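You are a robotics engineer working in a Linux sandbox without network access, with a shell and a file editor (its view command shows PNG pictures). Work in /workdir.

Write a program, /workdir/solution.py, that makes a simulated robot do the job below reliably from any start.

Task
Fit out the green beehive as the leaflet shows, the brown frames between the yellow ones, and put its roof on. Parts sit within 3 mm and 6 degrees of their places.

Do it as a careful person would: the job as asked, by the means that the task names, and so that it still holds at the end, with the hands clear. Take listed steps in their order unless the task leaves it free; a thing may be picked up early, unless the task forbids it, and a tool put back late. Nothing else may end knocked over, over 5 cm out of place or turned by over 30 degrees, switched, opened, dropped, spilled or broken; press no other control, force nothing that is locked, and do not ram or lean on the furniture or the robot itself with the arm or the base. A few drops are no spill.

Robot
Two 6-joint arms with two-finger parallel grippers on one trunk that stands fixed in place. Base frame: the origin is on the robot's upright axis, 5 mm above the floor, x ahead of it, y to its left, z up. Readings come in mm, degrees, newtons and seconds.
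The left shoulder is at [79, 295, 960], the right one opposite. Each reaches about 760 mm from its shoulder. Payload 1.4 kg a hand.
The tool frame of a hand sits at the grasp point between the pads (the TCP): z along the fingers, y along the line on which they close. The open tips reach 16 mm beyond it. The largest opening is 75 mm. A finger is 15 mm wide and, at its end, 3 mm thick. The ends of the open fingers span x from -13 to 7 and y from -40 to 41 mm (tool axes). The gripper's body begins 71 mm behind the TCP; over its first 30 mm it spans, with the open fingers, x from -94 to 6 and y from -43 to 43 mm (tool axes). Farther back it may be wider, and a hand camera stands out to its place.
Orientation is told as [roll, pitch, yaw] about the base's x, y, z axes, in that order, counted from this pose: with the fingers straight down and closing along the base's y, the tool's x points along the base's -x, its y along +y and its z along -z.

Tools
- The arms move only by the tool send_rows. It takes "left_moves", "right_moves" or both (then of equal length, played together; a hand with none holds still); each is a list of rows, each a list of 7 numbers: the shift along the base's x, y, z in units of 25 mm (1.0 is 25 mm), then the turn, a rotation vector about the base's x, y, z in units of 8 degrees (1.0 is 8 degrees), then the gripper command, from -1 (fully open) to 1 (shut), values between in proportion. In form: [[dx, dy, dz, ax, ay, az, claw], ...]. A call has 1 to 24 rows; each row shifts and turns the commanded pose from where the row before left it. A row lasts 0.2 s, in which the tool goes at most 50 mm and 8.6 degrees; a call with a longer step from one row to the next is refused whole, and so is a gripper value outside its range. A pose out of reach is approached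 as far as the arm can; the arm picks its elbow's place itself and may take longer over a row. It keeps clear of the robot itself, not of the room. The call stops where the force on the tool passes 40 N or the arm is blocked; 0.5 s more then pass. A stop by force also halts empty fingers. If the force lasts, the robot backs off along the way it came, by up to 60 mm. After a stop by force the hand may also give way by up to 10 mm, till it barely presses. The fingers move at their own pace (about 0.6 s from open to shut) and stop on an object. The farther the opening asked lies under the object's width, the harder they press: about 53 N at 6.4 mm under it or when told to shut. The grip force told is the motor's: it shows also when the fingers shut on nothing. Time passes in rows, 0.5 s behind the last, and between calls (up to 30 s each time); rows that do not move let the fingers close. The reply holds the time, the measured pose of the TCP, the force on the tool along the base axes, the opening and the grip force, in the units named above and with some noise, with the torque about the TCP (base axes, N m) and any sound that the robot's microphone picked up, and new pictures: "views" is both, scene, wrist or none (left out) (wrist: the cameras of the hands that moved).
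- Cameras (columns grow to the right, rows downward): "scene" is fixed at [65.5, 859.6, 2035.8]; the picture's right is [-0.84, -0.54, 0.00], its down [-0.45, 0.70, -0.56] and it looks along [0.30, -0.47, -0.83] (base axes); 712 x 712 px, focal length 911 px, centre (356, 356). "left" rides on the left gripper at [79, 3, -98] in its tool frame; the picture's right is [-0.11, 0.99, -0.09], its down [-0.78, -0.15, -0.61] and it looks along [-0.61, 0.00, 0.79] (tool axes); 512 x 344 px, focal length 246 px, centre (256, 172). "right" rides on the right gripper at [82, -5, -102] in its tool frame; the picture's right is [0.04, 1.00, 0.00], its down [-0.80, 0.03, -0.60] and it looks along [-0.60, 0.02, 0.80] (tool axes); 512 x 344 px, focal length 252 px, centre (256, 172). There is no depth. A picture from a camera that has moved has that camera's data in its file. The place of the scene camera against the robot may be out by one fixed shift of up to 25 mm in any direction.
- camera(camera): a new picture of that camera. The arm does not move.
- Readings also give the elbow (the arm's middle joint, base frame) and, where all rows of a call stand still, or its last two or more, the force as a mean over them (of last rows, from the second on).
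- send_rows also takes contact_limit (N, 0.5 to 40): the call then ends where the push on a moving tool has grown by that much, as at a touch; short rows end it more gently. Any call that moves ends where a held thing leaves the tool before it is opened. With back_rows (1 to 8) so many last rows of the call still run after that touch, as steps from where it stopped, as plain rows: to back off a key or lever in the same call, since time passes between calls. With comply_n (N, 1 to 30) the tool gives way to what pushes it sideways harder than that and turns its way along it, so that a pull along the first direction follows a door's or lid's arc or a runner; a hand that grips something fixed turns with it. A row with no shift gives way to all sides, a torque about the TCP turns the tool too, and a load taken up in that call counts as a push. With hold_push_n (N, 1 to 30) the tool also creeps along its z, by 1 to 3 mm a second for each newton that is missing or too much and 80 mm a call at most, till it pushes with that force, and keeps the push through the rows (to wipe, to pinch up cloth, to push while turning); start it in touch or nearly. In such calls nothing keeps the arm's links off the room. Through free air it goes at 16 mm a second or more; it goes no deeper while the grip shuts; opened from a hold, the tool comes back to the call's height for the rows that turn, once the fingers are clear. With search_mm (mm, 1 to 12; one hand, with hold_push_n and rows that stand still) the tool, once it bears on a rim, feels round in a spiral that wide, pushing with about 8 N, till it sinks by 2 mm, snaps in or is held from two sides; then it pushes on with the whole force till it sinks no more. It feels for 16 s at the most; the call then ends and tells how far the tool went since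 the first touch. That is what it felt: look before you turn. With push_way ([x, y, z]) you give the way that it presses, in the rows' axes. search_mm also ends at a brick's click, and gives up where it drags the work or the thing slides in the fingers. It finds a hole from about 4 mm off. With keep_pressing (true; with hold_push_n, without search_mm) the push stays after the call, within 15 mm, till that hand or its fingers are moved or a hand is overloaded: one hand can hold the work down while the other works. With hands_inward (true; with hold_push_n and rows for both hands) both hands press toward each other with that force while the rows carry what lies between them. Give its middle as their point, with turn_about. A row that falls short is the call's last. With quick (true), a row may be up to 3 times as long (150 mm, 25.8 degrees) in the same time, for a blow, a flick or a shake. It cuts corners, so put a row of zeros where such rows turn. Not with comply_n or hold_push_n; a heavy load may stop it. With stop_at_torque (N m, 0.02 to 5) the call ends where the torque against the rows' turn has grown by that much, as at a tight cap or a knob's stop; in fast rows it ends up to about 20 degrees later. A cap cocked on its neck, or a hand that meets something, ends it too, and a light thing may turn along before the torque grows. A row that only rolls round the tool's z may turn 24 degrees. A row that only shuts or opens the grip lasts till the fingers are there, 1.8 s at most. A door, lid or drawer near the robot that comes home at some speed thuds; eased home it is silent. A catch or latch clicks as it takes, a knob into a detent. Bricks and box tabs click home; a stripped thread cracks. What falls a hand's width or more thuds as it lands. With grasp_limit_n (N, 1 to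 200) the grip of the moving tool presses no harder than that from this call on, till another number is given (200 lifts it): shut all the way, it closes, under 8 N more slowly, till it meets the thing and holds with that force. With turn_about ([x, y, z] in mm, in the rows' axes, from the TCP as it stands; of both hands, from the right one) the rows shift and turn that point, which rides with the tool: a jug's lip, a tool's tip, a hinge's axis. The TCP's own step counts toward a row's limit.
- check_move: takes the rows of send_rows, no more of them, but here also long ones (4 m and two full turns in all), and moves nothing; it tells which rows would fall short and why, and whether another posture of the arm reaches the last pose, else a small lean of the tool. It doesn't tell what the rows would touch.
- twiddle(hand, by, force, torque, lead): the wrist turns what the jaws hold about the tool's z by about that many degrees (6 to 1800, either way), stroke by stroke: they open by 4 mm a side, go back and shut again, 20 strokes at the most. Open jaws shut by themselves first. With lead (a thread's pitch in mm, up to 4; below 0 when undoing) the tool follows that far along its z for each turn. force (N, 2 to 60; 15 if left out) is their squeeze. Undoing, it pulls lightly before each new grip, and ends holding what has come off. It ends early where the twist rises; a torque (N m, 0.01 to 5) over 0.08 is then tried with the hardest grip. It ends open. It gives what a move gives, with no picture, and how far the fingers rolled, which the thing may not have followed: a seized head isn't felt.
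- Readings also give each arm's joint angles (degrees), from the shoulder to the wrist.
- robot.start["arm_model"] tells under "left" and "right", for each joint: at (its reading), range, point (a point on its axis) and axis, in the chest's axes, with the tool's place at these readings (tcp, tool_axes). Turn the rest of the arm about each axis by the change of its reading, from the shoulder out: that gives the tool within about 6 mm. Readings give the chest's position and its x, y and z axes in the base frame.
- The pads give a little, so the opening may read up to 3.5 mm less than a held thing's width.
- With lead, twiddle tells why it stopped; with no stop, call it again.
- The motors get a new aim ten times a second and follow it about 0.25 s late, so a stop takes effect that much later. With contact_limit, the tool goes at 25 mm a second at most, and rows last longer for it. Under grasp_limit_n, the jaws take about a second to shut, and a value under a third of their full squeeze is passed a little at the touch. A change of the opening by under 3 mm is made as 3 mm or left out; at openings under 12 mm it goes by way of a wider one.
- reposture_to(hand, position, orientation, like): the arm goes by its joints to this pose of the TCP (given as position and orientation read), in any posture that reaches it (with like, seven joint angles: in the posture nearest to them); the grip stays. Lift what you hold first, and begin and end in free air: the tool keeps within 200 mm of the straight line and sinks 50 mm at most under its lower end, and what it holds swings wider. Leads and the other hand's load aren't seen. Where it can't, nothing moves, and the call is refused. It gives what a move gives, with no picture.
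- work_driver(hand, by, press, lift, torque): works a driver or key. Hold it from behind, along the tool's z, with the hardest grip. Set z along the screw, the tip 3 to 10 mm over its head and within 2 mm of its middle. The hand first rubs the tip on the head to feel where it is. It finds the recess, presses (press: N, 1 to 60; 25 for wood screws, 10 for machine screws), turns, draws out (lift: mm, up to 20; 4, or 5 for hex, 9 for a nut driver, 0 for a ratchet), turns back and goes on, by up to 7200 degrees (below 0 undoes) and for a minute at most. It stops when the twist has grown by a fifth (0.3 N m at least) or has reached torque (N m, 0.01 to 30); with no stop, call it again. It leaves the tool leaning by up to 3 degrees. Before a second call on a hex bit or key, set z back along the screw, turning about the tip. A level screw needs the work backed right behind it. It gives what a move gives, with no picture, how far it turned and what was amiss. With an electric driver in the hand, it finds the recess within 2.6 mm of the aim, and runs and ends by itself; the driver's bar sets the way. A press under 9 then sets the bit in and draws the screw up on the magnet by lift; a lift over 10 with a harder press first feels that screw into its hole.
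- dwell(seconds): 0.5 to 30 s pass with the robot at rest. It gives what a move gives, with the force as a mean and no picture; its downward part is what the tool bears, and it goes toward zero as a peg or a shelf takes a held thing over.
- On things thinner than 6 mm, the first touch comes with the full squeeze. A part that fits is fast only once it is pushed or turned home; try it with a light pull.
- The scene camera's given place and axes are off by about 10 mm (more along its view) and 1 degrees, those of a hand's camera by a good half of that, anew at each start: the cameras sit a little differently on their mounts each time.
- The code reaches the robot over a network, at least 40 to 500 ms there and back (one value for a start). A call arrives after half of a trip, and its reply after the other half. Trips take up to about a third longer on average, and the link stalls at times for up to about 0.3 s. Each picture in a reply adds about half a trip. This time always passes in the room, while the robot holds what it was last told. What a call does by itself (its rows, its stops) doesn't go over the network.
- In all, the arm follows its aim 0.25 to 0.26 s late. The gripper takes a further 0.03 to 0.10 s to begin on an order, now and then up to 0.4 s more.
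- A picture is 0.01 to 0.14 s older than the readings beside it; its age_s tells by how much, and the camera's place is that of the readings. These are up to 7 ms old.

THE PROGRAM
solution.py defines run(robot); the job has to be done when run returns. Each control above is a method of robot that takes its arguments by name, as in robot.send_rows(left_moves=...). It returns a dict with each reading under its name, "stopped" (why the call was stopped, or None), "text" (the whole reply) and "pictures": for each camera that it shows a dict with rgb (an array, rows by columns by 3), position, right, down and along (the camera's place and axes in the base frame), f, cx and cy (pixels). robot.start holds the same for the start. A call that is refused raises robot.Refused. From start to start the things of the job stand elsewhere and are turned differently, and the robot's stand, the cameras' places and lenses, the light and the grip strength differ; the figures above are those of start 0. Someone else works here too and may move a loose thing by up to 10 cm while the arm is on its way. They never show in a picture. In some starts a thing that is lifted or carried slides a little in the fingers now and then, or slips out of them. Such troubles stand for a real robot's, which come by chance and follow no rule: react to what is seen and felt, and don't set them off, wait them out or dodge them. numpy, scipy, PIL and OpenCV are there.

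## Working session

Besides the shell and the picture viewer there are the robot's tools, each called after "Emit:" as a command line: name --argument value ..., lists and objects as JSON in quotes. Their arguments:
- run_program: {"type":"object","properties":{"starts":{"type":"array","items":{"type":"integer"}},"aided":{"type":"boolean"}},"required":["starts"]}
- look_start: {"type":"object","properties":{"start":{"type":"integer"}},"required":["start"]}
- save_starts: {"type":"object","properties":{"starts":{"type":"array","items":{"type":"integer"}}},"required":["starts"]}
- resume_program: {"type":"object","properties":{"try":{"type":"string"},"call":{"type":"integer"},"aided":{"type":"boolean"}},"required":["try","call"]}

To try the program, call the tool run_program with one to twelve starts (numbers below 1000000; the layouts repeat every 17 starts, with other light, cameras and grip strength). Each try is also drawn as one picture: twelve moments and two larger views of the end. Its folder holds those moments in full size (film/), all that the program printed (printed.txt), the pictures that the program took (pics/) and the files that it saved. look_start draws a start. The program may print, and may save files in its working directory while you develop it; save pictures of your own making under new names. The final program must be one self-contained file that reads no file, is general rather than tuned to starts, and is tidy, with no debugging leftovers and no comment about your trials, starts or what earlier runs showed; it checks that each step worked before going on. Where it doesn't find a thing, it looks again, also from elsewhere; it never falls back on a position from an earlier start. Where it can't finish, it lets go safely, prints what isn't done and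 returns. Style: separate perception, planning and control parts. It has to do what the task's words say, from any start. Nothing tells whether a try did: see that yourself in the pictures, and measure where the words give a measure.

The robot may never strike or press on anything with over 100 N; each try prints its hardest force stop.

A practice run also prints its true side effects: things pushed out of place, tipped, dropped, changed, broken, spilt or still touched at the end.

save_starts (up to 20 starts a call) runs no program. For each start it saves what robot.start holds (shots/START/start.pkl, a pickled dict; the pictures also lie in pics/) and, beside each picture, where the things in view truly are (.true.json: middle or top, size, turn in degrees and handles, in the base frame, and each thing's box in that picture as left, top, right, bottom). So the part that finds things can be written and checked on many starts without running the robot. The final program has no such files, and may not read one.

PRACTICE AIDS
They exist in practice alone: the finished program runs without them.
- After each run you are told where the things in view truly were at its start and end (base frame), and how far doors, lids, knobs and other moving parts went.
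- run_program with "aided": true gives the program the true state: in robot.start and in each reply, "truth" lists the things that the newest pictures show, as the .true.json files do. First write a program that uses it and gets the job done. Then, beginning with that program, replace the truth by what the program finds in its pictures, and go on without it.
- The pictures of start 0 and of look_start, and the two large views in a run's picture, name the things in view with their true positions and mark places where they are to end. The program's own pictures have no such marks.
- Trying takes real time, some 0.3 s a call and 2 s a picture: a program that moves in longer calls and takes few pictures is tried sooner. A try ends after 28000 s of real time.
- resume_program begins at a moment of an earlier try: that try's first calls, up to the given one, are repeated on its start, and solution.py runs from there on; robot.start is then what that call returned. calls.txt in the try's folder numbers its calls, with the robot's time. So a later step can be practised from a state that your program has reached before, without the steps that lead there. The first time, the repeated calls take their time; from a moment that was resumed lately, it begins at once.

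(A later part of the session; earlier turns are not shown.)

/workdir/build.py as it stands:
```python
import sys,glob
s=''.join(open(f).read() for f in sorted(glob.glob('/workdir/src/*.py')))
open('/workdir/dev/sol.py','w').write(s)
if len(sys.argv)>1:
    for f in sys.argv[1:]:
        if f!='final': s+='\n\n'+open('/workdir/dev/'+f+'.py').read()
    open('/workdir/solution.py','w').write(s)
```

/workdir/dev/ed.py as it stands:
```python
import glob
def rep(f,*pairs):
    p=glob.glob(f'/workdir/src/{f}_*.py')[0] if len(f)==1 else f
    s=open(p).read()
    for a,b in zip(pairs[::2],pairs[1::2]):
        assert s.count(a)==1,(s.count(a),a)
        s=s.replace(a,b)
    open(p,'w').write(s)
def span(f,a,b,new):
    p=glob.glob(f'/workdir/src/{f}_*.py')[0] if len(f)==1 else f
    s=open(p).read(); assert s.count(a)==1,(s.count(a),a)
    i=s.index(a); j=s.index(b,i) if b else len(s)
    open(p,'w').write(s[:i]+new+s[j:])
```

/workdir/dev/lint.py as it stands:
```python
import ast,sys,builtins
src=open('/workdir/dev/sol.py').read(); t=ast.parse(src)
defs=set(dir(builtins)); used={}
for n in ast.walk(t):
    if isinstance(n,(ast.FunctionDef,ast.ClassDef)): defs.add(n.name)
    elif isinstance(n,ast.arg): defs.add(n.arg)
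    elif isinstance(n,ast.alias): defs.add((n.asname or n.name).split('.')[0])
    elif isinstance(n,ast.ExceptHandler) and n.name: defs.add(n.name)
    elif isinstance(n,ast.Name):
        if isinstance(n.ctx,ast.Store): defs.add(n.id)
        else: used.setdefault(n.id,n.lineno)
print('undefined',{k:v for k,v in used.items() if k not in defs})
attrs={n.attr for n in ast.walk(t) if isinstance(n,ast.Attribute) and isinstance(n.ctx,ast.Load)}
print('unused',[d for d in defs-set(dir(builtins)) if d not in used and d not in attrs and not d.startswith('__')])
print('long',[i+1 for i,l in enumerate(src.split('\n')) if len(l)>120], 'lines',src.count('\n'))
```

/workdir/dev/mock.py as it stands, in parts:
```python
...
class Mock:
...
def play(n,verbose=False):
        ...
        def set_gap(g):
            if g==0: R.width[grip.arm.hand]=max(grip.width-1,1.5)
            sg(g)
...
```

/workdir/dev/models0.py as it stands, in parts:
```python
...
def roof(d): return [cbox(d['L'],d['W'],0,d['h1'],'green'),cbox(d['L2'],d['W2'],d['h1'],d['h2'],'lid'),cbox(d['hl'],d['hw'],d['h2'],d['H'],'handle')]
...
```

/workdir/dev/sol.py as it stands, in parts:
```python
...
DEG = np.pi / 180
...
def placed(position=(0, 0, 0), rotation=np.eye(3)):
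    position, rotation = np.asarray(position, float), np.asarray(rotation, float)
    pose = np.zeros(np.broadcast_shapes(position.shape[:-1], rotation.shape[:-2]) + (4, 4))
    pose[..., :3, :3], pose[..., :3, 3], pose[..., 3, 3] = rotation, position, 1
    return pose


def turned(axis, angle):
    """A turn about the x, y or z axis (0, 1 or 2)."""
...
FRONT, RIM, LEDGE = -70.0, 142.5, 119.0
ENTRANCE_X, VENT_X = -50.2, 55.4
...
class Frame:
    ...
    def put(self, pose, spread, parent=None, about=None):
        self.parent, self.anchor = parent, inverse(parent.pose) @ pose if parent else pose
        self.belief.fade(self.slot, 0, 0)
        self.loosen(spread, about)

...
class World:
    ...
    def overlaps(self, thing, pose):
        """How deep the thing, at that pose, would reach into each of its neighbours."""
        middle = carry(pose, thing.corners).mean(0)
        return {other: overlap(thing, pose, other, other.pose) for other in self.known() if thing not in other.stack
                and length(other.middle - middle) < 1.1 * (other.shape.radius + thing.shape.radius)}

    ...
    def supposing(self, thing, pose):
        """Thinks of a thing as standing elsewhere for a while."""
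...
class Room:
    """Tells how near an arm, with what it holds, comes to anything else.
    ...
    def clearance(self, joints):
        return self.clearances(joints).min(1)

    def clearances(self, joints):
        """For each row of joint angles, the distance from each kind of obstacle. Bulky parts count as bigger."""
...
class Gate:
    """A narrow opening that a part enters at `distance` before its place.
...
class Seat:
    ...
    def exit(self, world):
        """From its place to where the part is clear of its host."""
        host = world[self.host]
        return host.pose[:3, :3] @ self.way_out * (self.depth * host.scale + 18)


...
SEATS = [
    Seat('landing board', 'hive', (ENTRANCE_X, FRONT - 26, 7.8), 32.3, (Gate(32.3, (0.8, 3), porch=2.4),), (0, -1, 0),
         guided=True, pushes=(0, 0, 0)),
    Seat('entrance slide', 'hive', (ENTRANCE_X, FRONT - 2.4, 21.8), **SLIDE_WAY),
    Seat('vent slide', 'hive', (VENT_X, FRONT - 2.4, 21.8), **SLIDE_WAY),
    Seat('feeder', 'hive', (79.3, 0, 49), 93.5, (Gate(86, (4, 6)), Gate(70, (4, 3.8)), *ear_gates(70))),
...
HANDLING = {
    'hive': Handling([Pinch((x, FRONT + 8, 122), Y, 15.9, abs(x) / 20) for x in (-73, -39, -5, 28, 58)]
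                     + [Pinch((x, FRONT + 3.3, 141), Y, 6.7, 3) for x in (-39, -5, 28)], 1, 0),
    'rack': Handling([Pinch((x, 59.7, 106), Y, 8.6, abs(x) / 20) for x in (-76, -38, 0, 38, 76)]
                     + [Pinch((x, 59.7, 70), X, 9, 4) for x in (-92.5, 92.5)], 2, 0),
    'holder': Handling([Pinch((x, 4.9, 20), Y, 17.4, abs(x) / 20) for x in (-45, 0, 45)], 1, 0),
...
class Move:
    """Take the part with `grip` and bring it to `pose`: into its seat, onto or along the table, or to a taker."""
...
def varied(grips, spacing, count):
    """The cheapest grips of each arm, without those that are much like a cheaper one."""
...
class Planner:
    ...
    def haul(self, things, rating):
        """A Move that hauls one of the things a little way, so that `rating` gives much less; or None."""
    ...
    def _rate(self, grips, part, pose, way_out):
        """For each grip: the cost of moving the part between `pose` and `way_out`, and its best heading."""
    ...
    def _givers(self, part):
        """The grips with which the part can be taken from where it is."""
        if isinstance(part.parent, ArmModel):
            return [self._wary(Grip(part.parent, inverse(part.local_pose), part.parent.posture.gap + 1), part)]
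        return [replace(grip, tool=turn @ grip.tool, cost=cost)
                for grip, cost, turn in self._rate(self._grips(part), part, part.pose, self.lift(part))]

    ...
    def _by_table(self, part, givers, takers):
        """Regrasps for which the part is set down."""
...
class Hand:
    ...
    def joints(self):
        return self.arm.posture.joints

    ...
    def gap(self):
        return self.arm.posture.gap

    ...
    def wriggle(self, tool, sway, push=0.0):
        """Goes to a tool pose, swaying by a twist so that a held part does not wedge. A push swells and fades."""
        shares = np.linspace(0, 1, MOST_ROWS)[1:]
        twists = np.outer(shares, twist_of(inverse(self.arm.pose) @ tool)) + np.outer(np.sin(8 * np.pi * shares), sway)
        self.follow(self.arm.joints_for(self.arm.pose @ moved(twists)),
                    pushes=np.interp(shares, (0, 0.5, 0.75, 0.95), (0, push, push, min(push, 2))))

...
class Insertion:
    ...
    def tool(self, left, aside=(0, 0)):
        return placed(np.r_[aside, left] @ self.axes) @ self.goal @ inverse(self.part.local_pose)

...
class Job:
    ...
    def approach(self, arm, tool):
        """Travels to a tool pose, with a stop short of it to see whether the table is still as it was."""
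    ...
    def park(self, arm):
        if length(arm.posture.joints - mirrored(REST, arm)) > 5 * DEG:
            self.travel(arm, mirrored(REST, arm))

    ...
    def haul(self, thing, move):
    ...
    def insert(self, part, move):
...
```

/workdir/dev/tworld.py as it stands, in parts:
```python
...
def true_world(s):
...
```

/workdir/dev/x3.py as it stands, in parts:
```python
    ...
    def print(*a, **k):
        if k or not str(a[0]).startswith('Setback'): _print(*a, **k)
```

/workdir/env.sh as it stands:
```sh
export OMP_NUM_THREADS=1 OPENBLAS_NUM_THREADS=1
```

```bash
cd /workdir; . ./env.sh; sed -n 150,175p src/b_shapes.py; grep -n "landing" src/b_shapes.py; for d in runs/02[1-4]_start*; do echo -n "$(basename $d) "; awk '/SEATED landing/{print $0; exit} /home|coaxed|SETBACK/{printf "%s%s:%s/%s ", $2,$3,$6,$7}' $d/trace.txt | sed 's/[][]//g' | cut -c1-260; done
```

```text
def hive_solids():
    solids = [slab(245.2, 140, (0, 14.1), 'green')]
    spacers = [(-105, -100), (-79.8, -66.1), (-45.8, -32.1), (-11.7, 2.2), (22.2, 33.1), (47.5, 69.2),
               (89.5, 105.5)]
    for side in BOTH_WAYS:
        def pair(a, b, middle=0.0):
            return middle + side * a, middle + side * b
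        solids += [box((-122.6, 122.6), pair(63.3, 70), (0, RIM), 'green'),
                   box(pair(116.1, 122.6), (-70, 70), (0, RIM), 'green'),
                   box((-116.1, 116.1), pair(54.1, 63.3), (14.1, LEDGE), 'liner'),
                   box(pair(106.8, 116.1), (-63.3, 63.3), (14.1, 134.9), 'liner'),
                   box(pair(29.3, 42.2, ENTRANCE_X), (FRONT, FRONT - 32.3), (1.4, 7.2), 'metal'),
                   box(pair(35.8, 42.2, ENTRANCE_X), (FRONT, FRONT - 32.3), (7.2, 14.2), 'metal'),
                   box(pair(29.3, 42.2, ENTRANCE_X), (FRONT, FRONT - 28.1), (14.2, 17.1), 'metal')]
        solids += [box(xs, pair(54.1, 63.3), (LEDGE, 125.7), 'metal') for xs in spacers]
        for x in (ENTRANCE_X, VENT_X):
            solids += [box(pair(20.95, 25.1, x), (FRONT, FRONT - 5.55), (21.2, 59.2), 'metal'),
                       box(pair(16.1, 25.1, x), (FRONT - 5.55, FRONT - 8.2), (21.2, 55.4), 'metal')]
    for x in (ENTRANCE_X, VENT_X):
        solids += [box((x - 25.1, x + 25.1), (FRONT, FRONT - 8.2), (18.4, 21.2), 'metal'),
                   box((x - 13, x + 13), (FRONT, FRONT - 0.2), (23.2, 41.5), 'black')]
    return solids


def rack_solids():
    solids = [slab(194, 128, (0, 4.6), 'wood')]
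207:    'landing board': [slab(70, 52, (0, 5.2), 'white'), box((-14.6, 14.6), (-26, -16.4), (5.2, 21.2), 'white')],
021_start100 home0:24.6/-4.3 home0:25.6/-3.0 SETBACKthe:does/not home0:1.4/-0.8 160   SEATED landing board 0.5 0.0 0.2 -0.5 0.0 -0.1 hive:72/218,80/208
021_start101 home0:4.4/-1.6 home0:0.6/-1.2 92   SEATED landing board 0.5 -0.2 0.2 -0.4 -0.1 0.4 hive:76/325,82/220
021_start90 home0:4.5/-1.0 home0:1.3/-1.3 87   SEATED landing board -0.3 -0.6 0.1 -0.5 0.1 -1.1 hive:81/211,77/168
021_start91 home0:3.2/-1.0 home0:0.9/-1.1 88   SEATED landing board 0.5 -0.4 0.1 -0.3 -0.1 -0.2 hive:76/279,82/226
021_start92 home0:2.7/-1.0 home0:0.9/-1.0 88   SEATED landing board 0.6 -0.1 0.2 -0.4 0.1 0.5 hive:82/162,81/304
021_start93 home0:2.9/-0.9 home0:0.5/-0.7 85   SEATED landing board 0.2 -0.1 0.2 -0.5 0.1 0.4 hive:77/158,80/402
021_start94 home0:2.9/-1.0 home0:0.3/-1.3 90   SEATED landing board 0.0 0.1 0.2 -0.4 -0.0 -0.4 hive:81/161,84/276
021_start95 home0:1.5/-1.2 home0:0.7/-1.0 93   SEATED landing board 0.2 -0.3 0.2 -0.4 -0.1 0.8 hive:79/148,80/325
021_start96 home0:3.4/-1.2 home0:1.4/-0.9 107   SEATED landing board 0.1 -0.8 0.3 -0.6 0.2 -1.1 hive:76/177,84/271
021_start97 home0:1.6/-1.1 home0:1.0/-1.1 87   SEATED landing board 0.2 -0.2 0.3 -0.3 0.1 -0.1 hive:75/132,82/268
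021_start98 home0:7.9/-1.5 home0:1.8/-1.0 home0:0.8/-0.8 145   SEATED landing board 0.1 -0.4 0.1 -0.5 0.1 -0.6 hive:78/276,81/254
021_start99 home0:3.4/-1.1 home0:1.4/-1.5 88   SEATED landing board -0.3 -0.8 0.2 -0.6 0.1 -0.9 hive:81/201,79/86
022_start1004 home0:1.0/-1.1 110   SEATED landing board -0.0 -0.4 0.4 -0.4 0.2 0.3 hive:71/137,73/295
022_start1005 SETBACKthe:been/moved SETBACKtest:/ home0:0.5/-0.9 139   SEATED landing board 0.4 -0.0 0.2 -0.5 0.1 -0.6 hive:78/242,78/273
022_start1006 home0:4.3/-1.2 home0:1.6/-1.0 home0:0.8/-0.9 114   SEATED landing board 0.2 -0.3 0.1 -0.7 -0.1 0.3 hive:72/157,79/272
022_start1007 home0:1.7/-1.2 home0:0.7/-1.1 99   SEATED landing board 0.2 -0.3 0.2 -0.6 -0.1 0.6 hive:77/225,85/249
022_start1008 SETBACKtest:/ home0:0.2/-1.0 137   SEATED landing board 0.2 0.1 0.1 -0.5 0.1 -0.1 hive:82/198,83/199
022_start1009 home0:3.9/-1.1 home0:1.5/-1.1 85   SEATED landing board 0.3 -1.0 0.1 -0.7 0.1 -0.4 hive:75/213,83/238
023_start102 home0:4.2/-1.2 home0:1.2/-1.2 88   SEATED landing board 0.4 -0.6 0.2 -0.7 -0.1 0.5 hive:69/150,81/209
023_start103 home0:2.0/-1.2 home0:1.2/-1.0 110   SEATED landing board 0.5 -0.6 0.1 -0.5 -0.0 0.5 hive:77/141,81/367
023_start104 home0:3.3/-1.4 home0:1.2/-1.0 88   SEATED landing board -0.0 -0.7 0.1 -0.6 0.2 -1.1 hive:78/174,81/194
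023_start105 home0:4.0/-1.2 home0:0.4/-0.9 107   SEATED landing board 0.5 -0.0 0.2 -0.5 -0.1 0.2 hive:80/249,83/261
023_start106 home0:2.2/-1.0 home0:0.5/-1.1 94   SEATED landing board 0.1 -0.2 0.3 -0.6 -0.2 0.4 hive:74/230,79/236
023_start107 home0:0.4/-0.7 112   SEATED landing board 0.5 -0.2 0.2 -0.5 -0.2 0.2 hive:74/182,84/387
023_start108 home0:3.8/-1.3 home0:0.8/-1.2 88   SEATED landing board 0.2 -0.4 0.1 -0.5 -0.1 0.1 hive:77/350,78/184
023_start109 home0:1.5/-1.0 87   SEATED landing board -0.0 -0.9 0.1 -0.6 -0.2 -0.0 hive:72/307,86/349
023_start110 home0:1.8/-1.1 home0:1.1/-0.7 91   SEATED landing board -0.2 -0.4 0.1 -0.3 0.1 0.2 hive:74/180,85/323
023_start111 home0:1.7/-1.1 home0:0.3/-1.0 92   SEATED landing board 0.1 -0.0 0.1 -0.6 0.1 -0.3 hive:78/201,80/209
023_start112 home0:2.3/-1.2 home0:0.4/-0.9 87   SEATED landing board -0.1 -0.1 0.1 -0.6 0.1 0.2 hive:76/181,85/303
023_start113 home0:28.3/-4.9 SETBACKthe:hangs/askew home0:28.7/-4.8 home0:28.4/-4.9 SETBACKthe:does/not SETBACKthe:hangs/askew SETBACKthe:hangs/askew SETBACKthe:hangs/askew SETBACKthe:hangs/askew home0:28.5/-4.8 home0:28.4/-4.8 SETBACKthe:does/not SETBACKthe:hangs/askew 
024_start102 coaxed0:18.5/-0.3 home0:3.6/-1.3 home0:1.4/-0.9 91   SEATED landing board -0.2 -1.1 0.1 -0.6 -0.3 0.1 hive:68/151,76/254
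024_start103 coaxed0:18.9/-0.1 home0:2.7/-1.3 home0:0.6/-1.2 116   SEATED landing board 0.2 -0.2 0.1 -0.2 -0.0 0.0 hive:75/155,82/327
024_start105 SETBACKthe:catches/on SETBACKthe:catches/on coaxed0:16.9/-0.2 home0:0.2/-1.0 150   SEATED landing board 0.8 -0.1 0.1 -0.4 -0.2 -0.5 hive:78/250,82/310 cell :22/49,28/8
024_start111 coaxed0:18.1/-0.1 home0:1.9/-1.0 home0:0.7/-1.0 92   SEATED landing board -0.0 -0.0 0.3 -0.6 -0.2 -0.5 hive:78/199,77/144
024_start112 coaxed0:16.2/-0.1 home0:0.7/-1.0 87   SEATED landing board 0.5 -0.3 0.1 -0.6 0.1 0.1 hive:72/176,83/308
024_start113 coaxed0:28.6/-1.9 coaxed1:23.1/-1.1 home0:10.8/-2.9 home0:5.5/-2.1 home0:2.8/-2.0 SETBACKthe:does/not coaxed0:29.1/-1.6 coaxed1:24.4/-0.8 home0:5.2/-1.8 home0:2.5/-1.3 home0:2.4/-1.1 SETBACKthe:does/not coaxed0:18.8/-0.1 home0:4.8/-1.7 home0:1.0/-1.1 221   SEA
024_start114 coaxed0:17.6/-0.1 home0:2.2/-1.2 home0:1.5/-1.0 home0:0.9/-0.9 92   SEATED landing board -0.2 -0.3 0.1 -0.5 -0.1 -0.4 hive:82/184,84/273
024_start115 coaxed0:17.5/-0.2 home0:0.8/-0.7 86   SEATED landing board 0.5 -0.2 0.2 -0.3 -0.1 -0.3 hive:77/288,85/302
024_start116 coaxed0:15.9/-0.2 home0:3.3/-1.4 home0:1.2/-1.3 110   SEATED landing board -0.0 -1.2 0.1 -0.6 0.2 -1.0 hive:76/287,79/200
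024_start117 coaxed0:14.4/-0.1 home0:2.1/-1.0 home0:1.0/-0.9 96   SEATED landing board -0.3 -0.5 0.1 -0.2 0.0 -0.9 hive:82/289,74/170
024_start118 coaxed0:14.9/-0.2 home0:1.8/-0.6 home0:1.0/-0.8 89   SEATED landing board 0.1 -0.9 0.2 -0.5 -0.2 0.0 hive:75/179,84/265
024_start119 coaxed0:17.7/-0.4 home0:1.0/-1.0 90   SEATED landing board 0.4 -0.5 0.4 -0.6 0.1 -0.0 hive:72/317,75/181
```

```bash
cd /workdir; . ./env.sh; cd dev; python - <<'E'
from ed import rep, span
rep('e','''        return self.clearances(joints).min(1)
''','''        return np.concatenate([self.clearances(some).min(1) for some in np.array_split(joints, 1 + len(joints) // 100)])
''',
'''    A part that runs in guides may wedge there. It leans from the wall within its play, to give the hand room.
    A part that stops short is pushed down with each of `pushes` newtons in turn. One that `covers`
    hides the parts before it.
''','''    A part that runs in guides may wedge there. Within its play it has a `lean` from the wall, to give the
    hand room. A part that stops short is pushed with each of `pushes` newtons in turn. One that `covers`
    hides the parts before it.
''',
'''    guided: bool = False
''','''    guided: bool = False
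    lean: float = 0.0
''',
'''        return placed(amends * np.array([0.7, 0.7, 0])) @ host.pose @ placed(np.multiply(self.place, host.scale)) \\
            @ turned(0, 2 * DEG * self.guided)
''','''        return placed(amends * np.array([0.7, 0.7, 0])) @ host.pose @ placed(np.multiply(self.place, host.scale)) \\
            @ turned(0, self.lean)
''',
'''        return host.pose[:3, :3] @ self.way_out * (self.depth * host.scale + 18)
''','''        return host.pose[:3, :3] @ self.way_out * (self.depth * host.scale + 18)

    def is_barred(self, part, world):
        """Whether something that is no part of the hive stands in the part's way in."""
        poses = placed(np.outer((0, 0.5, 1), self.exit(world))) @ self.pose(world)
        return any(depth > -5 and world['hive'] not in thing.stack
                   for pose in poses for thing, depth in world.overlaps(part, pose).items())
''',
'''guided=True, pushes=(0, 0.5, 2, 5))''','''guided=True, lean=2 * DEG, pushes=(0, 0.5, 2, 5))''',
'''(ENTRANCE_X, FRONT - 26, 7.8), 32.3, (Gate(32.3, (0.8, 3), porch=2.4),), (0, -1, 0),
         guided=True, pushes=(0, 0, 0)),''','''(ENTRANCE_X, FRONT - 26, 7.6), 32.3, (Gate(32.3, (0.8, 3), porch=2.8),), (0, -1, 0),
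         guided=True, lean=DEG, pushes=(0, 0, 0.7, 1.5)),''',
'''    def _places_near(self, thing):''','''    def clear_away(self, things, rating):
        """A Move that sets one of the things down elsewhere, so that `rating` gives much less; or None."""
        moves, enough = [], rating() - 2
        for thing in things:
            with self.world.supposing(thing, placed(-1000 * Z)):
                helps = rating() < enough
            if helps and HANDLING[thing.name].stands and any(seat.part == thing.name for seat in SEATS):
                grips = varied(self._givers(thing), 0.15, 15)
                moves += grips and self._by_table(thing, grips, grips)
        return min(moves, key=cost_of, default=None)

    def _places_near(self, thing):''',
'''        pose = seat.pose(self.world)
        return [Move(part, grip, pose @ turn, cost, seat)
                for grip, cost, turn in grips and self._rate(grips, part, pose, seat.exit(self.world))]
''','''        if not grips or seat.is_barred(part, self.world):
            return []
        pose = seat.pose(self.world)
        return [Move(part, grip, pose @ turn, cost, seat)
                for grip, cost, turn in self._rate(grips, part, pose, seat.exit(self.world))]
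''')
rep('g','''        A tight part is only twisted meanwhile, since tipping would prise it out.
        """
        hive = self.hand.world['hive']
''','''        A level push comes of aiming deeper. A tight part is only twisted, since tipping would prise it out.
        """
        hive, down = self.hand.world['hive'], self.seat.way_out[2]
''','''self.hand.wriggle(self.tool(-2.5), sway, force)''','''self.hand.wriggle(self.tool(-2.5 - 3 * force * (1 - down)), sway, force * down)''')
rep('h','''        hive, roof = self.world['hive'], self.world['roof']
        rating = partial(self.planner.placing_cost, roof, SEATS[-1])
        if roof.known and not any(map(self.world.held_by, self.hands)) and rating() > 4:
            move = self.planner.haul([hive], rating)
''','''        world = self.world
        rating = partial(self.planner.placing_cost, world['roof'], SEATS[-1])
        if world['roof'].known and not any(map(world.held_by, self.hands)) and rating() > 4:
            move = self.planner.haul([world['hive']],
                                     lambda: rating() + 1.5 * SEATS[0].is_barred(world[SEATS[0].part], world))
''',
'''        """A Move that hauls something nearer or out of the way, or None."""''','''        """A Move that gets something nearer or out of the way, or None."""''',
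'''        return self.planner.haul(things[:3], rating)
''','''        return self.planner.haul(things[:3], rating) or self.planner.clear_away(set(things[:4]) - {part}, rating)
''',
'''    # ---- handling
''','''    def set_fingers(self, arm, gap):
        """Empty fingers first leave whatever they might catch on their way to the gap."""
        hand = self.hands[arm]
        if any(Room(self.world, arm, each).clearance(hand.joints[None]) < 6 for each in np.linspace(hand.gap, gap, 9)):
            self.park(arm)
        hand.set_gap(gap)

    # ---- handling
''',
'''        hand.set_gap(gap)
        self.approach(''','''        self.set_fingers(arm, gap)
        self.approach(''',
'''                self.hands[idle].set_gap(4)
''','''                self.set_fingers(idle, 4)
''')
E
cd ..; python build.py; python dev/lint.py; cat dev/mock.py | head -80
```

```text
undefined {}
unused ['args', '_']
long [] lines 3130
import sys; sys.path.insert(0,'/workdir/dev')
from tworld import *
import sol
class Mock:
    class Refused(Exception): pass
    def __init__(s,n):
        s.start=pickle.load(open(f'/workdir/shots/{n}/start.pkl','rb')); s.cmd={h:read_tool(s.start,h) for h in SIDES}; s.gap={h:75. for h in SIDES}; s.width={h:0 for h in SIDES}; s.q={h:read_joints(s.start,h) for h in SIDES}; s.n=0; s.pics=0
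    def reply(s):
        r={'stopped':None}
        for h,side in SIDES.items():
            q=s.q[h]; T=link_frames(q)[6]; d=q/DEG
            r[h+'_position']=T[:3,3]+SHOULDERS[h]; r[h+'_orientation']=Rotation.from_matrix(T[:3,:3]@np.diag([-1,1,-1])).as_euler('xyz',degrees=True)
            r[h+'_joint angles']=[-side*d[0],d[1],0,d[2],d[3],90+side*d[4],side*d[5]]; r[h+'_finger_gap']=s.gap[h]
        return r
    def send_rows(s,**kw):
        s.n+=1
        for k,rows in kw.items():
            h=k.split('_')[0]
            if h not in SIDES: continue
            for row in rows:
                row=np.array(row); assert length(row[:3])<=2 and length(row[3:6])<=8.6/8,row
                c=s.cmd[h]; s.cmd[h]=placed(c[:3,3]+25*row[:3],Rotation.from_rotvec(row[3:6]*8*DEG).as_matrix()@c[:3,:3])
                a=solve_joints(s.cmd[h]); lag=(Servo.FRICTION+Servo.LOAD_FRICTION*np.abs(gravity_torques(link_frames(s.q[h]))))/Servo.STIFFNESS
                s.q[h]=np.clip(s.q[h],a-lag,a+lag)
            g=37.5*(1-row[6])
            if g>s.width[h]: s.width[h]=s.width[h]*(s.gap[h]>s.width[h])
            s.gap[h]=max(g,s.width[h])
        return s.reply()
def play(n,verbose=False):
    R=Mock(n); W=true_world(n); W.note_table(); old=sol.World; sol.World=lambda:W; J=Job(R); sol.World=old
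    def look(*a,**k): R.pics+=1; return {}
    J.survey=lambda:None; J.eyes.doubtful=lambda *a:[]; J.eyes.look=J.eyes.check_table=J.eyes.picture=look; J.eyes.examine=lambda t,p,s:t.put(s.pose_for(t,W),np.zeros(6),W[s.host]) or Support(100,80)
    sol.trace=lambda w,*a: w=='move' and not a[0].seat and print('   ',a[0].part.name,'haul' if a[0].hauled else 'hand' if a[0].taker else 'table',round(a[0].cost,1))
    th=J.take_hold
    def take(part,grip,rising):
        sg=J.hands[grip.arm].set_gap
        def set_gap(g):
            if g==0: R.width[grip.arm.hand]=max(grip.width-1,1.5)
            sg(g)
        J.hands[grip.arm].set_gap=set_gap
        try: th(part,grip,rising)
        finally: del J.hands[grip.arm].set_gap
    J.take_hold=take
    t=time.time(); J.run(); print(n,'calls',R.n,'pics',R.pics,'open',14-len(J.seated),round(time.time()-t))
if __name__=='__main__':
    for n in sys.argv[1:]: play(int(n))
```

```bash
cd /workdir; . ./env.sh; cat > tmp/bar.py <<'E'
import sys; sys.path.insert(0,'/workdir/dev')
from tworld import *
for s in range(37):
    W=true_world(s); b=W['landing board']; seat=SEATS[0]
    poses = placed(np.outer((0, 0.5, 1), seat.exit(W))) @ seat.pose(W)
    d=[(round(depth),t.name) for pose in poses for t,depth in W.overlaps(b,pose).items() if W['hive'] not in t.stack]
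    print(s,seat.is_barred(b,W),max(d,default=None),end=' | ')
E
python tmp/bar.py; cat > tmp/bar2.py <<'E'
import sys; sys.path.insert(0,'/workdir/dev')
from mock import *
import mock, resource
tw=mock.true_world
def tw2(n):
    W=tw(n); t=W[sys.argv[2]]; p=placed(SEATS[0].exit(W)*float(sys.argv[3]))@SEATS[0].pose(W)
    t.put(placed(p[:3,3]*(1,1,0))@placed(np.zeros(3),W['hive'].pose[:3,:3]),np.zeros(6)); print({k.name:round(v) for k,v in W.overlaps(t,t.pose).items()}); return W
mock.true_world=tw2
play(int(sys.argv[1])); print('rss',resource.getrusage(0).ru_maxrss//1024)
E
(python tmp/bar2.py 3 'cell plug' 0.8 > tmp/o1 2>&1 &  python tmp/bar2.py 5 'float' 1 > tmp/o2 2>&1; wait); cat tmp/o1 tmp/o2
```

```text
0 False (-21, 'feeder') | 1 False None | 2 False None | 3 False (-34, 'feeder') | 4 False (-19, 'cell plug') | 5 False None | 6 False None | 7 False (-27, 'feeder') | 8 False None | 9 False None | 10 False None | 11 False None | 12 False None | 13 False (-28, 'feeder') | 14 False None | 15 False (-24, 'holder') | 16 False None | 17 False (-20, 'feeder') | 18 False None | 19 False None | 20 False (-34, 'feeder') | 21 False (-19, 'cell plug') | 22 False None | 23 False None | 24 False (-27, 'feeder') | 25 False None | 26 False None | 27 False None | 28 False None | 29 False None | 30 False (-28, 'feeder') | 31 False None | 32 False (-14, 'holder') | 33 False None | 34 False (-20, 'feeder') | 35 False None | 36 False None | {'hive': -29}
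    hive haul 0.9
    cell plug table 7.8
    entrance slide hand 13.8
    entrance slide hand 6.7
    vent slide hand 13.8
    vent slide hand 6.8
    honey frame hand 12.1
3 calls 434 pics 333 open 0 107
rss 148
{'hive': -10, 'landing board': 2}
    hive haul 1.5
    float haul 0.0
    entrance slide hand 22.2
    vent slide hand 11.6
    honey frame hand 13.4
    crown board table 10.7
    roof hand 14.0
5 calls 433 pics 337 open 0 118
rss 148
```

```bash
cd /workdir; . ./env.sh; cp -r src bak/src_v12; python build.py log tr; df -h /workdir | tail -1
```

```text
/dev/vda        252G   24G   58G  30% /
```

Emit:
run_program --starts '[117,105,113,120,121,122,123,124,125,126,127,128]' --aided true

```text
start 117: the program ran to its end; ended at 1793 s after 1064 calls; force stops 0; side effects: none; picture: runs/025_start117/film.png
truly, at the start (base frame, mm): hive box middle [521.0, -52.0, 797.0], turned -143.0 degrees; honey frame middle [472.0, -329.0, 798.0], turned 80.0 degrees; brood frame middle [454.0, -434.0, 798.0], turned 80.0 degrees; brood frame middle [478.0, -294.0, 798.0], turned 80.0 degrees; honey frame middle [460.0, -399.0, 798.0], turned 80.0 degrees; queen excluder middle [466.0, -364.0, 793.0], turned 80.0 degrees; syrup feeder middle [694.0, 21.0, 769.0], turned -141.0 degrees; cork float middle [593.0, 129.0, 766.0], turned -105.0 degrees; crown board middle [269.0, -345.0, 742.0], turned -152.0 degrees; cell plug middle [304.0, -177.0, 742.0], turned -106.0 degrees; feed bung middle [335.0, -70.0, 742.0], turned -133.0 degrees; hive roof middle [719.0, 221.0, 759.0], turned -34.0 degrees; entrance slide middle [477.0, 186.0, 764.0], turned -125.0 degrees; vent slide middle [442.0, 135.0, 764.0], turned -125.0 degrees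; landing board middle [378.0, 20.0, 741.0], turned -124.0 degrees; slide holder middle [464.0, 158.0, 745.0], turned -125.0 degrees
truly, at the end (base frame, mm): hive box middle [523.0, -52.0, 797.0], turned -143.0 degrees; honey frame middle [472.0, -329.0, 798.0], turned 80.0 degrees; brood frame middle [548.0, -52.0, 805.0], turned -143.0 degrees; brood frame middle [677.0, 68.0, 780.0], turned -121.0 degrees; honey frame middle [460.0, -399.0, 798.0], turned 80.0 degrees; queen excluder middle [502.0, -86.0, 799.0], turned -143.0 degrees; syrup feeder middle [473.0, -108.0, 815.0], turned -143.0 degrees; cork float middle [473.0, -108.0, 815.0], turned -143.0 degrees; crown board middle [269.0, -345.0, 742.0], turned -152.0 degrees; cell plug middle [304.0, -177.0, 742.0], turned -106.0 degrees; feed bung middle [335.0, -70.0, 742.0], turned -133.0 degrees; hive roof middle [719.0, 221.0, 759.0], turned -34.0 degrees; entrance slide middle [522.0, 26.0, 778.0], turned -143.0 degrees; vent slide middle [444.0, -33.0, 778.0], turned -143.0 degrees; landing board middle [515.0, 36.0, 748.0], turned -143.0 degrees; frame rest middle [466.0, -364.0, 785.0], turned -100.0 degrees
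Setback: the brood frame hangs askew.
Setback: the brood frame is not where it was.
Setback: the brood frame is not where it was.
Setback: the brood frame is not where it was.
Setback: the brood frame is not where it was.
Setback: the brood frame is not where it was.
Setback: the brood frame does not go in.
Setback: the brood frame hangs askew.
Not done: brood frame, honey frame, honey frame, crown board, feed bung, cell plug, roof
calls 1065 cpu 350 rss 244

start 105: the program ran to its end; ended at 1994 s after 1096 calls; force stops 0; side effects: none; picture: runs/025_start105/film.png
truly, at the start (base frame, mm): hive box middle [561.0, 63.0, 803.0], turned -90.0 degrees; honey frame middle [558.0, -193.0, 805.0], turned 81.0 degrees; brood frame middle [552.0, -231.0, 805.0], turned 81.0 degrees; brood frame middle [534.0, -346.0, 805.0], turned -99.0 degrees; honey frame middle [540.0, -307.0, 805.0], turned -99.0 degrees; queen excluder middle [546.0, -269.0, 799.0], turned 81.0 degrees; syrup feeder middle [419.0, 238.0, 773.0], turned 137.0 degrees; cork float middle [304.0, 218.0, 769.0], turned -167.0 degrees; crown board middle [371.0, -301.0, 744.0], turned -87.0 degrees; cell plug middle [321.0, -5.0, 743.0], turned -85.0 degrees; feed bung middle [383.0, 23.0, 743.0], turned -98.0 degrees; hive roof middle [431.0, 420.0, 762.0], turned 5.0 degrees; entrance slide middle [525.0, 301.0, 767.0], turned -20.0 degrees; vent slide middle [590.0, 304.0, 767.0], turned -179.0 degrees; landing board middle [314.0, 86.0, 742.0], turned -98.0 degrees; frame rest middle [546.0, -269.0, 790.0], turned -99.0 degrees
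truly, at the end (base frame, mm): hive box middle [535.0, 76.0, 803.0], turned -76.0 degrees; hive roof middle [551.0, 80.0, 895.0], turned -76.0 degrees; entrance slide middle [456.0, 109.0, 783.0], turned -76.0 degrees; vent slide middle [481.0, 5.0, 783.0], turned -76.0 degrees; landing board middle [443.0, 107.0, 750.0], turned -76.0 degrees; frame rest middle [546.0, -269.0, 790.0], turned -99.0 degrees
Setback: the cell plug is not where it was.
calls 1097 cpu 271 rss 236

start 113: the program ran to its end; ended at 2106 s after 1143 calls; force stops 0; side effects: none; picture: runs/025_start113/film.png
truly, at the start (base frame, mm): hive box middle [570.0, -90.0, 816.0], turned -94.0 degrees; honey frame middle [530.0, -384.0, 818.0], turned -123.0 degrees; brood frame middle [552.0, -350.0, 818.0], turned 57.0 degrees; brood frame middle [486.0, -451.0, 818.0], turned 57.0 degrees; honey frame middle [464.0, -485.0, 818.0], turned 57.0 degrees; queen excluder middle [508.0, -418.0, 812.0], turned 57.0 degrees; syrup feeder middle [689.0, 107.0, 785.0], turned -111.0 degrees; cork float middle [367.0, 93.0, 781.0], turned -21.0 degrees; crown board middle [305.0, -343.0, 755.0], turned -106.0 degrees; cell plug middle [356.0, -154.0, 754.0], turned -99.0 degrees; feed bung middle [336.0, -74.0, 754.0], turned -97.0 degrees; hive roof middle [623.0, 298.0, 774.0], turned -27.0 degrees; entrance slide middle [452.0, 174.0, 778.0], turned 146.0 degrees; vent slide middle [500.0, 142.0, 778.0], turned 146.0 degrees; landing board middle [415.0, -5.0, 752.0], turned -98.0 degrees; frame rest middle [508.0, -418.0, 803.0], turned -123.0 degrees
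truly, at the end (base frame, mm): hive box middle [633.0, -134.0, 816.0], turned -95.0 degrees; crown board middle [649.0, -135.0, 897.0], turned -95.0 degrees; cell plug middle [653.0, -76.0, 896.0], turned -164.0 degrees; feed bung middle [674.0, -221.0, 896.0], turned -132.0 degrees; hive roof middle [623.0, 298.0, 774.0], turned -27.0 degrees; entrance slide middle [567.0, -75.0, 796.0], turned -95.0 degrees; vent slide middle [557.0, -186.0, 796.0], turned -95.0 degrees; landing board middle [553.0, -74.0, 761.0], turned -95.0 degrees; frame rest middle [509.0, -417.0, 803.0], turned -123.0 degrees
Setback: the hive has been moved.
Setback: no way to bring the roof to its place.
Setback: no way to bring the roof to its place.
Setback: no way to bring the roof to its place.
Setback: no way to bring the roof to its place.
Setback: no way to bring the roof to its place.
Setback: no way to bring the roof to its place.
Setback: no way to bring the roof to its place.
Setback: no way to bring the roof to its place.
Not done: roof
calls 1144 cpu 350 rss 307

start 120: the program ran to its end; ended at 2239 s after 1243 calls; force stops 0; side effects: none; picture: runs/025_start120/film.png
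truly, at the start (base frame, mm): hive box middle [589.0, -38.0, 813.0], turned -102.0 degrees; honey frame middle [535.0, -336.0, 814.0], turned 108.0 degrees; brood frame middle [499.0, -223.0, 814.0], turned -73.0 degrees; brood frame middle [511.0, -261.0, 814.0], turned 108.0 degrees; honey frame middle [547.0, -373.0, 814.0], turned 108.0 degrees; queen excluder middle [523.0, -298.0, 808.0], turned 108.0 degrees; syrup feeder middle [612.0, 168.0, 782.0], turned -88.0 degrees; cork float middle [459.0, 168.0, 778.0], turned -104.0 degrees; crown board middle [325.0, -347.0, 752.0], turned -107.0 degrees; cell plug middle [418.0, -129.0, 752.0], turned -93.0 degrees; feed bung middle [351.0, -11.0, 752.0], turned -99.0 degrees; hive roof middle [575.0, 321.0, 771.0], turned -5.0 degrees; entrance slide middle [344.0, 95.0, 775.0], turned -99.0 degrees; vent slide middle [353.0, 157.0, 775.0], turned -99.0 degrees; landing board middle [419.0, 33.0, 750.0], turned -128.0 degrees; frame rest middle [523.0, -298.0, 799.0], turned -72.0 degrees
truly, at the end (base frame, mm): hive box middle [560.0, -26.0, 813.0], turned -117.0 degrees; hive roof middle [573.0, -34.0, 906.0], turned -117.0 degrees; entrance slide middle [522.0, 52.0, 792.0], turned -117.0 degrees; vent slide middle [472.0, -45.0, 792.0], turned -117.0 degrees; landing board middle [510.0, 58.0, 758.0], turned -117.0 degrees; frame rest middle [522.0, -298.0, 799.0], turned -72.0 degrees; slide holder middle [353.0, 127.0, 752.0], turned -98.0 degrees
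Setback: the brood frame catches on something.
Setback: the honey frame does not sit right.
Setback: the right arm was stopped: stopped in row 7 (right hand): the held thing left the tool; the commanded pose is now the measured one.
calls 1244 cpu 393 rss 243

start 121: the program ran to its end; ended at 1735 s after 1003 calls; force stops 0; side effects: none; picture: runs/025_start121/film.png
truly, at the start (base frame, mm): hive box middle [528.0, -132.0, 810.0], turned -101.0 degrees; honey frame middle [475.0, -373.0, 812.0], turned 80.0 degrees; brood frame middle [483.0, -332.0, 812.0], turned 80.0 degrees; brood frame middle [454.0, -494.0, 812.0], turned 80.0 degrees; honey frame middle [461.0, -453.0, 812.0], turned 80.0 degrees; queen excluder middle [468.0, -413.0, 806.0], turned 80.0 degrees; syrup feeder middle [384.0, 155.0, 779.0], turned 156.0 degrees; cork float middle [473.0, 120.0, 774.0], turned -98.0 degrees; crown board middle [291.0, -411.0, 747.0], turned -95.0 degrees; cell plug middle [326.0, -230.0, 747.0], turned -131.0 degrees; feed bung middle [366.0, -142.0, 747.0], turned -109.0 degrees; hive roof middle [627.0, 247.0, 767.0], turned -14.0 degrees; entrance slide middle [659.0, 52.0, 771.0], turned -36.0 degrees; vent slide middle [606.0, 90.0, 771.0], turned -36.0 degrees; landing board middle [331.0, -25.0, 745.0], turned -101.0 degrees; frame rest middle [468.0, -413.0, 796.0], turned -100.0 degrees
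truly, at the end (base frame, mm): hive box middle [552.0, -167.0, 810.0], turned -113.0 degrees; hive roof middle [568.0, -175.0, 908.0], turned 67.0 degrees; entrance slide middle [507.0, -89.0, 789.0], turned -113.0 degrees; vent slide middle [462.0, -193.0, 789.0], turned -113.0 degrees; landing board middle [495.0, -83.0, 754.0], turned -114.0 degrees; frame rest middle [468.0, -413.0, 796.0], turned -100.0 degrees
Setback: the hive has been moved.
calls 1004 cpu 251 rss 237

start 122: the program ran to its end; ended at 1617 s after 975 calls; force stops 0; side effects: none; picture: runs/025_start122/film.png
truly, at the start (base frame, mm): hive box middle [561.0, 63.0, 803.0], turned -90.0 degrees; honey frame middle [558.0, -193.0, 805.0], turned 81.0 degrees; brood frame middle [552.0, -231.0, 805.0], turned 81.0 degrees; brood frame middle [534.0, -346.0, 805.0], turned -99.0 degrees; honey frame middle [540.0, -307.0, 805.0], turned -99.0 degrees; queen excluder middle [546.0, -269.0, 799.0], turned 81.0 degrees; syrup feeder middle [419.0, 238.0, 773.0], turned 137.0 degrees; cork float middle [304.0, 218.0, 769.0], turned -167.0 degrees; crown board middle [371.0, -301.0, 744.0], turned -87.0 degrees; cell plug middle [321.0, -5.0, 743.0], turned -85.0 degrees; feed bung middle [383.0, 23.0, 743.0], turned -98.0 degrees; hive roof middle [431.0, 420.0, 762.0], turned 5.0 degrees; entrance slide middle [525.0, 301.0, 767.0], turned -20.0 degrees; vent slide middle [590.0, 304.0, 767.0], turned -179.0 degrees; landing board middle [314.0, 86.0, 742.0], turned -98.0 degrees; frame rest middle [546.0, -269.0, 790.0], turned -99.0 degrees
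truly, at the end (base frame, mm): hive box middle [535.0, 50.0, 803.0], turned -103.0 degrees; hive roof middle [551.0, 46.0, 895.0], turned 77.0 degrees; entrance slide middle [479.0, 115.0, 783.0], turned -103.0 degrees; vent slide middle [456.0, 11.0, 783.0], turned -103.0 degrees; landing board middle [466.0, 119.0, 750.0], turned -103.0 degrees; frame rest middle [546.0, -269.0, 790.0], turned -99.0 degrees
calls 976 cpu 267 rss 245

start 123: the program ran to its end; ended at 1710 s after 914 calls; force stops 0; side effects: none; picture: runs/025_start123/film.png
truly, at the start (base frame, mm): hive box middle [547.0, -77.0, 807.0], turned -69.0 degrees; honey frame middle [466.0, -385.0, 809.0], turned -117.0 degrees; brood frame middle [519.0, -281.0, 809.0], turned -117.0 degrees; brood frame middle [501.0, -316.0, 809.0], turned -117.0 degrees; honey frame middle [449.0, -419.0, 809.0], turned -117.0 degrees; queen excluder middle [484.0, -350.0, 803.0], turned 63.0 degrees; syrup feeder middle [603.0, 197.0, 777.0], turned -119.0 degrees; cork float middle [465.0, 191.0, 773.0], turned -83.0 degrees; crown board middle [302.0, -307.0, 748.0], turned -98.0 degrees; cell plug middle [386.0, -9.0, 747.0], turned -115.0 degrees; feed bung middle [307.0, -59.0, 747.0], turned -85.0 degrees; hive roof middle [568.0, 373.0, 766.0], turned -9.0 degrees; entrance slide middle [345.0, 189.0, 771.0], turned -106.0 degrees; vent slide middle [361.0, 243.0, 771.0], turned -106.0 degrees; landing board middle [412.0, 94.0, 746.0], turned -111.0 degrees; frame rest middle [484.0, -350.0, 794.0], turned -117.0 degrees
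truly, at the end (base frame, mm): hive box middle [547.0, -77.0, 807.0], turned -69.0 degrees; hive roof middle [562.0, -70.0, 899.0], turned -69.0 degrees; entrance slide middle [465.0, -55.0, 787.0], turned -69.0 degrees; landing board middle [453.0, -59.0, 754.0], turned -69.0 degrees; frame rest middle [484.0, -350.0, 794.0], turned -117.0 degrees; slide holder middle [356.0, 215.0, 749.0], turned -103.0 degrees
calls 915 cpu 251 rss 236

start 124: the program ran to its end; ended at 2096 s after 1180 calls; force stops 0; side effects: none; picture: runs/025_start124/film.png
truly, at the start (base frame, mm): hive box middle [564.0, -67.0, 805.0], turned -86.0 degrees; honey frame middle [496.0, -277.0, 806.0], turned 86.0 degrees; brood frame middle [498.0, -239.0, 806.0], turned 86.0 degrees; brood frame middle [490.0, -352.0, 806.0], turned 86.0 degrees; honey frame middle [487.0, -389.0, 806.0], turned 86.0 degrees; queen excluder middle [493.0, -314.0, 801.0], turned 86.0 degrees; syrup feeder middle [582.0, 127.0, 776.0], turned -83.0 degrees; cork float middle [454.0, 164.0, 772.0], turned -112.0 degrees; crown board middle [307.0, -350.0, 747.0], turned -111.0 degrees; cell plug middle [294.0, -134.0, 746.0], turned -97.0 degrees; feed bung middle [342.0, -175.0, 746.0], turned -116.0 degrees; hive roof middle [544.0, 320.0, 765.0], turned 3.0 degrees; entrance slide middle [339.0, 117.0, 770.0], turned 105.0 degrees; vent slide middle [355.0, 164.0, 770.0], turned 81.0 degrees; landing board middle [370.0, -16.0, 745.0], turned -65.0 degrees; slide holder middle [348.0, 146.0, 749.0], turned -99.0 degrees
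truly, at the end (base frame, mm): hive box middle [619.0, -46.0, 805.0], turned -71.0 degrees; hive roof middle [632.0, -40.0, 895.0], turned -70.0 degrees; entrance slide middle [540.0, -21.0, 785.0], turned -71.0 degrees; landing board middle [527.0, -25.0, 753.0], turned -71.0 degrees; frame rest middle [493.0, -314.0, 792.0], turned -94.0 degrees; slide holder middle [351.0, 146.0, 749.0], turned -101.0 degrees
Setback: the hive has been moved.
Setback: the right arm was stopped: stopped in row 14 (right hand): the arm was blocked; the commanded pose is now the measured one.
calls 1181 cpu 377 rss 247

start 125: the program ran to its end; ended at 2163 s after 1351 calls; force stops 0; side effects: none; picture: runs/025_start125/film.png
truly, at the start (base frame, mm): hive box middle [520.0, 150.0, 800.0], turned -59.0 degrees; honey frame middle [669.0, -55.0, 801.0], turned 63.0 degrees; brood frame middle [619.0, -154.0, 801.0], turned -117.0 degrees; brood frame middle [636.0, -121.0, 801.0], turned 63.0 degrees; honey frame middle [686.0, -22.0, 801.0], turned -117.0 degrees; queen excluder middle [653.0, -88.0, 796.0], turned 63.0 degrees; syrup feeder middle [446.0, 363.0, 771.0], turned 79.0 degrees; cork float middle [603.0, 422.0, 767.0], turned 126.0 degrees; crown board middle [469.0, -202.0, 743.0], turned -77.0 degrees; cell plug middle [444.0, -39.0, 742.0], turned -95.0 degrees; feed bung middle [381.0, -13.0, 742.0], turned -130.0 degrees; hive roof middle [442.0, 544.0, 760.0], turned 36.0 degrees; entrance slide middle [341.0, 251.0, 765.0], turned 113.0 degrees; vent slide middle [314.0, 296.0, 765.0], turned -68.0 degrees; landing board middle [348.0, 155.0, 741.0], turned -75.0 degrees; slide holder middle [329.0, 271.0, 744.0], turned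 -68.0 degrees
truly, at the end (base frame, mm): hive box middle [594.0, 192.0, 800.0], turned -58.0 degrees; hive roof middle [607.0, 201.0, 888.0], turned -58.0 degrees; entrance slide middle [513.0, 199.0, 781.0], turned -58.0 degrees; vent slide middle [567.0, 112.0, 781.0], turned -58.0 degrees; landing board middle [502.0, 192.0, 749.0], turned -58.0 degrees; slide holder middle [333.0, 272.0, 744.0], turned -66.0 degrees
Setback: the hive has been moved.
Setback: the float is not where it was.
Setback: the float is not where it was.
Setback: the crown board does not go home.
calls 1352 cpu 347 rss 244

start 126: the program ran to its end; ended at 1794 s after 1070 calls; force stops 0; side effects: none; picture: runs/025_start126/film.png
truly, at the start (base frame, mm): hive box middle [540.0, -38.0, 819.0], turned -97.0 degrees; honey frame middle [525.0, -322.0, 820.0], turned 72.0 degrees; brood frame middle [513.0, -360.0, 820.0], turned 72.0 degrees; brood frame middle [489.0, -436.0, 820.0], turned 72.0 degrees; honey frame middle [476.0, -474.0, 820.0], turned 72.0 degrees; queen excluder middle [501.0, -398.0, 814.0], turned 72.0 degrees; syrup feeder middle [346.0, 140.0, 788.0], turned 176.0 degrees; cork float middle [617.0, 146.0, 783.0], turned 94.0 degrees; crown board middle [304.0, -356.0, 757.0], turned -98.0 degrees; cell plug middle [291.0, -95.0, 757.0], turned -117.0 degrees; feed bung middle [362.0, -182.0, 757.0], turned -62.0 degrees; hive roof middle [513.0, 320.0, 776.0], turned 3.0 degrees; entrance slide middle [423.0, 168.0, 781.0], turned -180.0 degrees; vent slide middle [488.0, 168.0, 781.0], turned -180.0 degrees; landing board middle [338.0, 6.0, 755.0], turned -104.0 degrees; frame rest middle [501.0, -398.0, 805.0],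 turned -108.0 degrees
truly, at the end (base frame, mm): hive box middle [509.0, -50.0, 819.0], turned -111.0 degrees; hive roof middle [524.0, -56.0, 914.0], turned 69.0 degrees; entrance slide middle [461.0, 23.0, 798.0], turned -111.0 degrees; vent slide middle [423.0, -80.0, 798.0], turned -111.0 degrees; landing board middle [449.0, 29.0, 763.0], turned -110.0 degrees; frame rest middle [501.0, -397.0, 805.0], turned -108.0 degrees
Setback: the roof catches on something.
calls 1071 cpu 290 rss 245

start 127: the program ran to its end; ended at 1855 s after 1092 calls; force stops 0; side effects: none; picture: runs/025_start127/film.png
truly, at the start (base frame, mm): hive box middle [554.0, -62.0, 822.0], turned -106.0 degrees; honey frame middle [515.0, -339.0, 823.0], turned 90.0 degrees; brood frame middle [514.0, -461.0, 823.0], turned -90.0 degrees; brood frame middle [514.0, -421.0, 823.0], turned 90.0 degrees; honey frame middle [515.0, -298.0, 823.0], turned -90.0 degrees; queen excluder middle [515.0, -380.0, 817.0], turned 90.0 degrees; syrup feeder middle [609.0, 127.0, 790.0], turned -96.0 degrees; cork float middle [466.0, 176.0, 786.0], turned -104.0 degrees; crown board middle [334.0, -340.0, 759.0], turned -108.0 degrees; cell plug middle [405.0, -124.0, 758.0], turned -90.0 degrees; feed bung middle [304.0, -101.0, 758.0], turned -98.0 degrees; hive roof middle [609.0, 297.0, 778.0], turned -13.0 degrees; entrance slide middle [362.0, 118.0, 783.0], turned -94.0 degrees; vent slide middle [367.0, 180.0, 783.0], turned -94.0 degrees; landing board middle [386.0, -31.0, 757.0], turned -119.0 degrees; frame rest middle [515.0, -380.0, 808.0], turned -90.0 degrees
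truly, at the end (base frame, mm): hive box middle [554.0, -62.0, 822.0], turned -106.0 degrees; hive roof middle [570.0, -67.0, 919.0], turned -106.0 degrees; entrance slide middle [500.0, 10.0, 800.0], turned -106.0 degrees; vent slide middle [468.0, -98.0, 800.0], turned -106.0 degrees; landing board middle [486.0, 14.0, 765.0], turned -106.0 degrees; frame rest middle [515.0, -380.0, 808.0], turned -90.0 degrees; slide holder middle [368.0, 149.0, 759.0], turned -94.0 degrees
Setback: the feeder is not between the fingers.
Setback: the feeder is not between the fingers.
Setback: the roof is not where it was.
calls 1093 cpu 323 rss 235

start 128: the program ran to its end; ended at 1508 s after 909 calls; force stops 0; side effects: none; picture: runs/025_start128/film.png
truly, at the start (base frame, mm): hive box middle [550.0, -103.0, 824.0], turned -98.0 degrees; honey frame middle [498.0, -335.0, 826.0], turned 76.0 degrees; brood frame middle [508.0, -296.0, 826.0], turned 76.0 degrees; brood frame middle [469.0, -452.0, 826.0], turned 76.0 degrees; honey frame middle [479.0, -413.0, 826.0], turned 76.0 degrees; queen excluder middle [488.0, -374.0, 820.0], turned -105.0 degrees; syrup feeder middle [609.0, 170.0, 793.0], turned -102.0 degrees; cork float middle [329.0, 158.0, 789.0], turned 171.0 degrees; crown board middle [293.0, -385.0, 763.0], turned -101.0 degrees; cell plug middle [271.0, -201.0, 762.0], turned -110.0 degrees; feed bung middle [337.0, -74.0, 762.0], turned -128.0 degrees; hive roof middle [500.0, 346.0, 782.0], turned -22.0 degrees; entrance slide middle [470.0, 178.0, 787.0], turned -1.0 degrees; vent slide middle [414.0, 179.0, 787.0], turned -1.0 degrees; landing board middle [317.0, 31.0, 761.0], turned -136.0 degrees; frame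 rest middle [488.0, -374.0, 811.0], turned -104.0 degrees
truly, at the end (base frame, mm): hive box middle [550.0, -103.0, 824.0], turned -98.0 degrees; hive roof middle [565.0, -106.0, 920.0], turned -98.0 degrees; entrance slide middle [487.0, -41.0, 804.0], turned -98.0 degrees; vent slide middle [472.0, -151.0, 804.0], turned -98.0 degrees; landing board middle [473.0, -39.0, 769.0], turned -98.0 degrees; frame rest middle [488.0, -373.0, 811.0], turned -104.0 degrees; slide holder middle [436.0, 189.0, 763.0], turned -1.0 degrees
calls 910 cpu 239 rss 236
```

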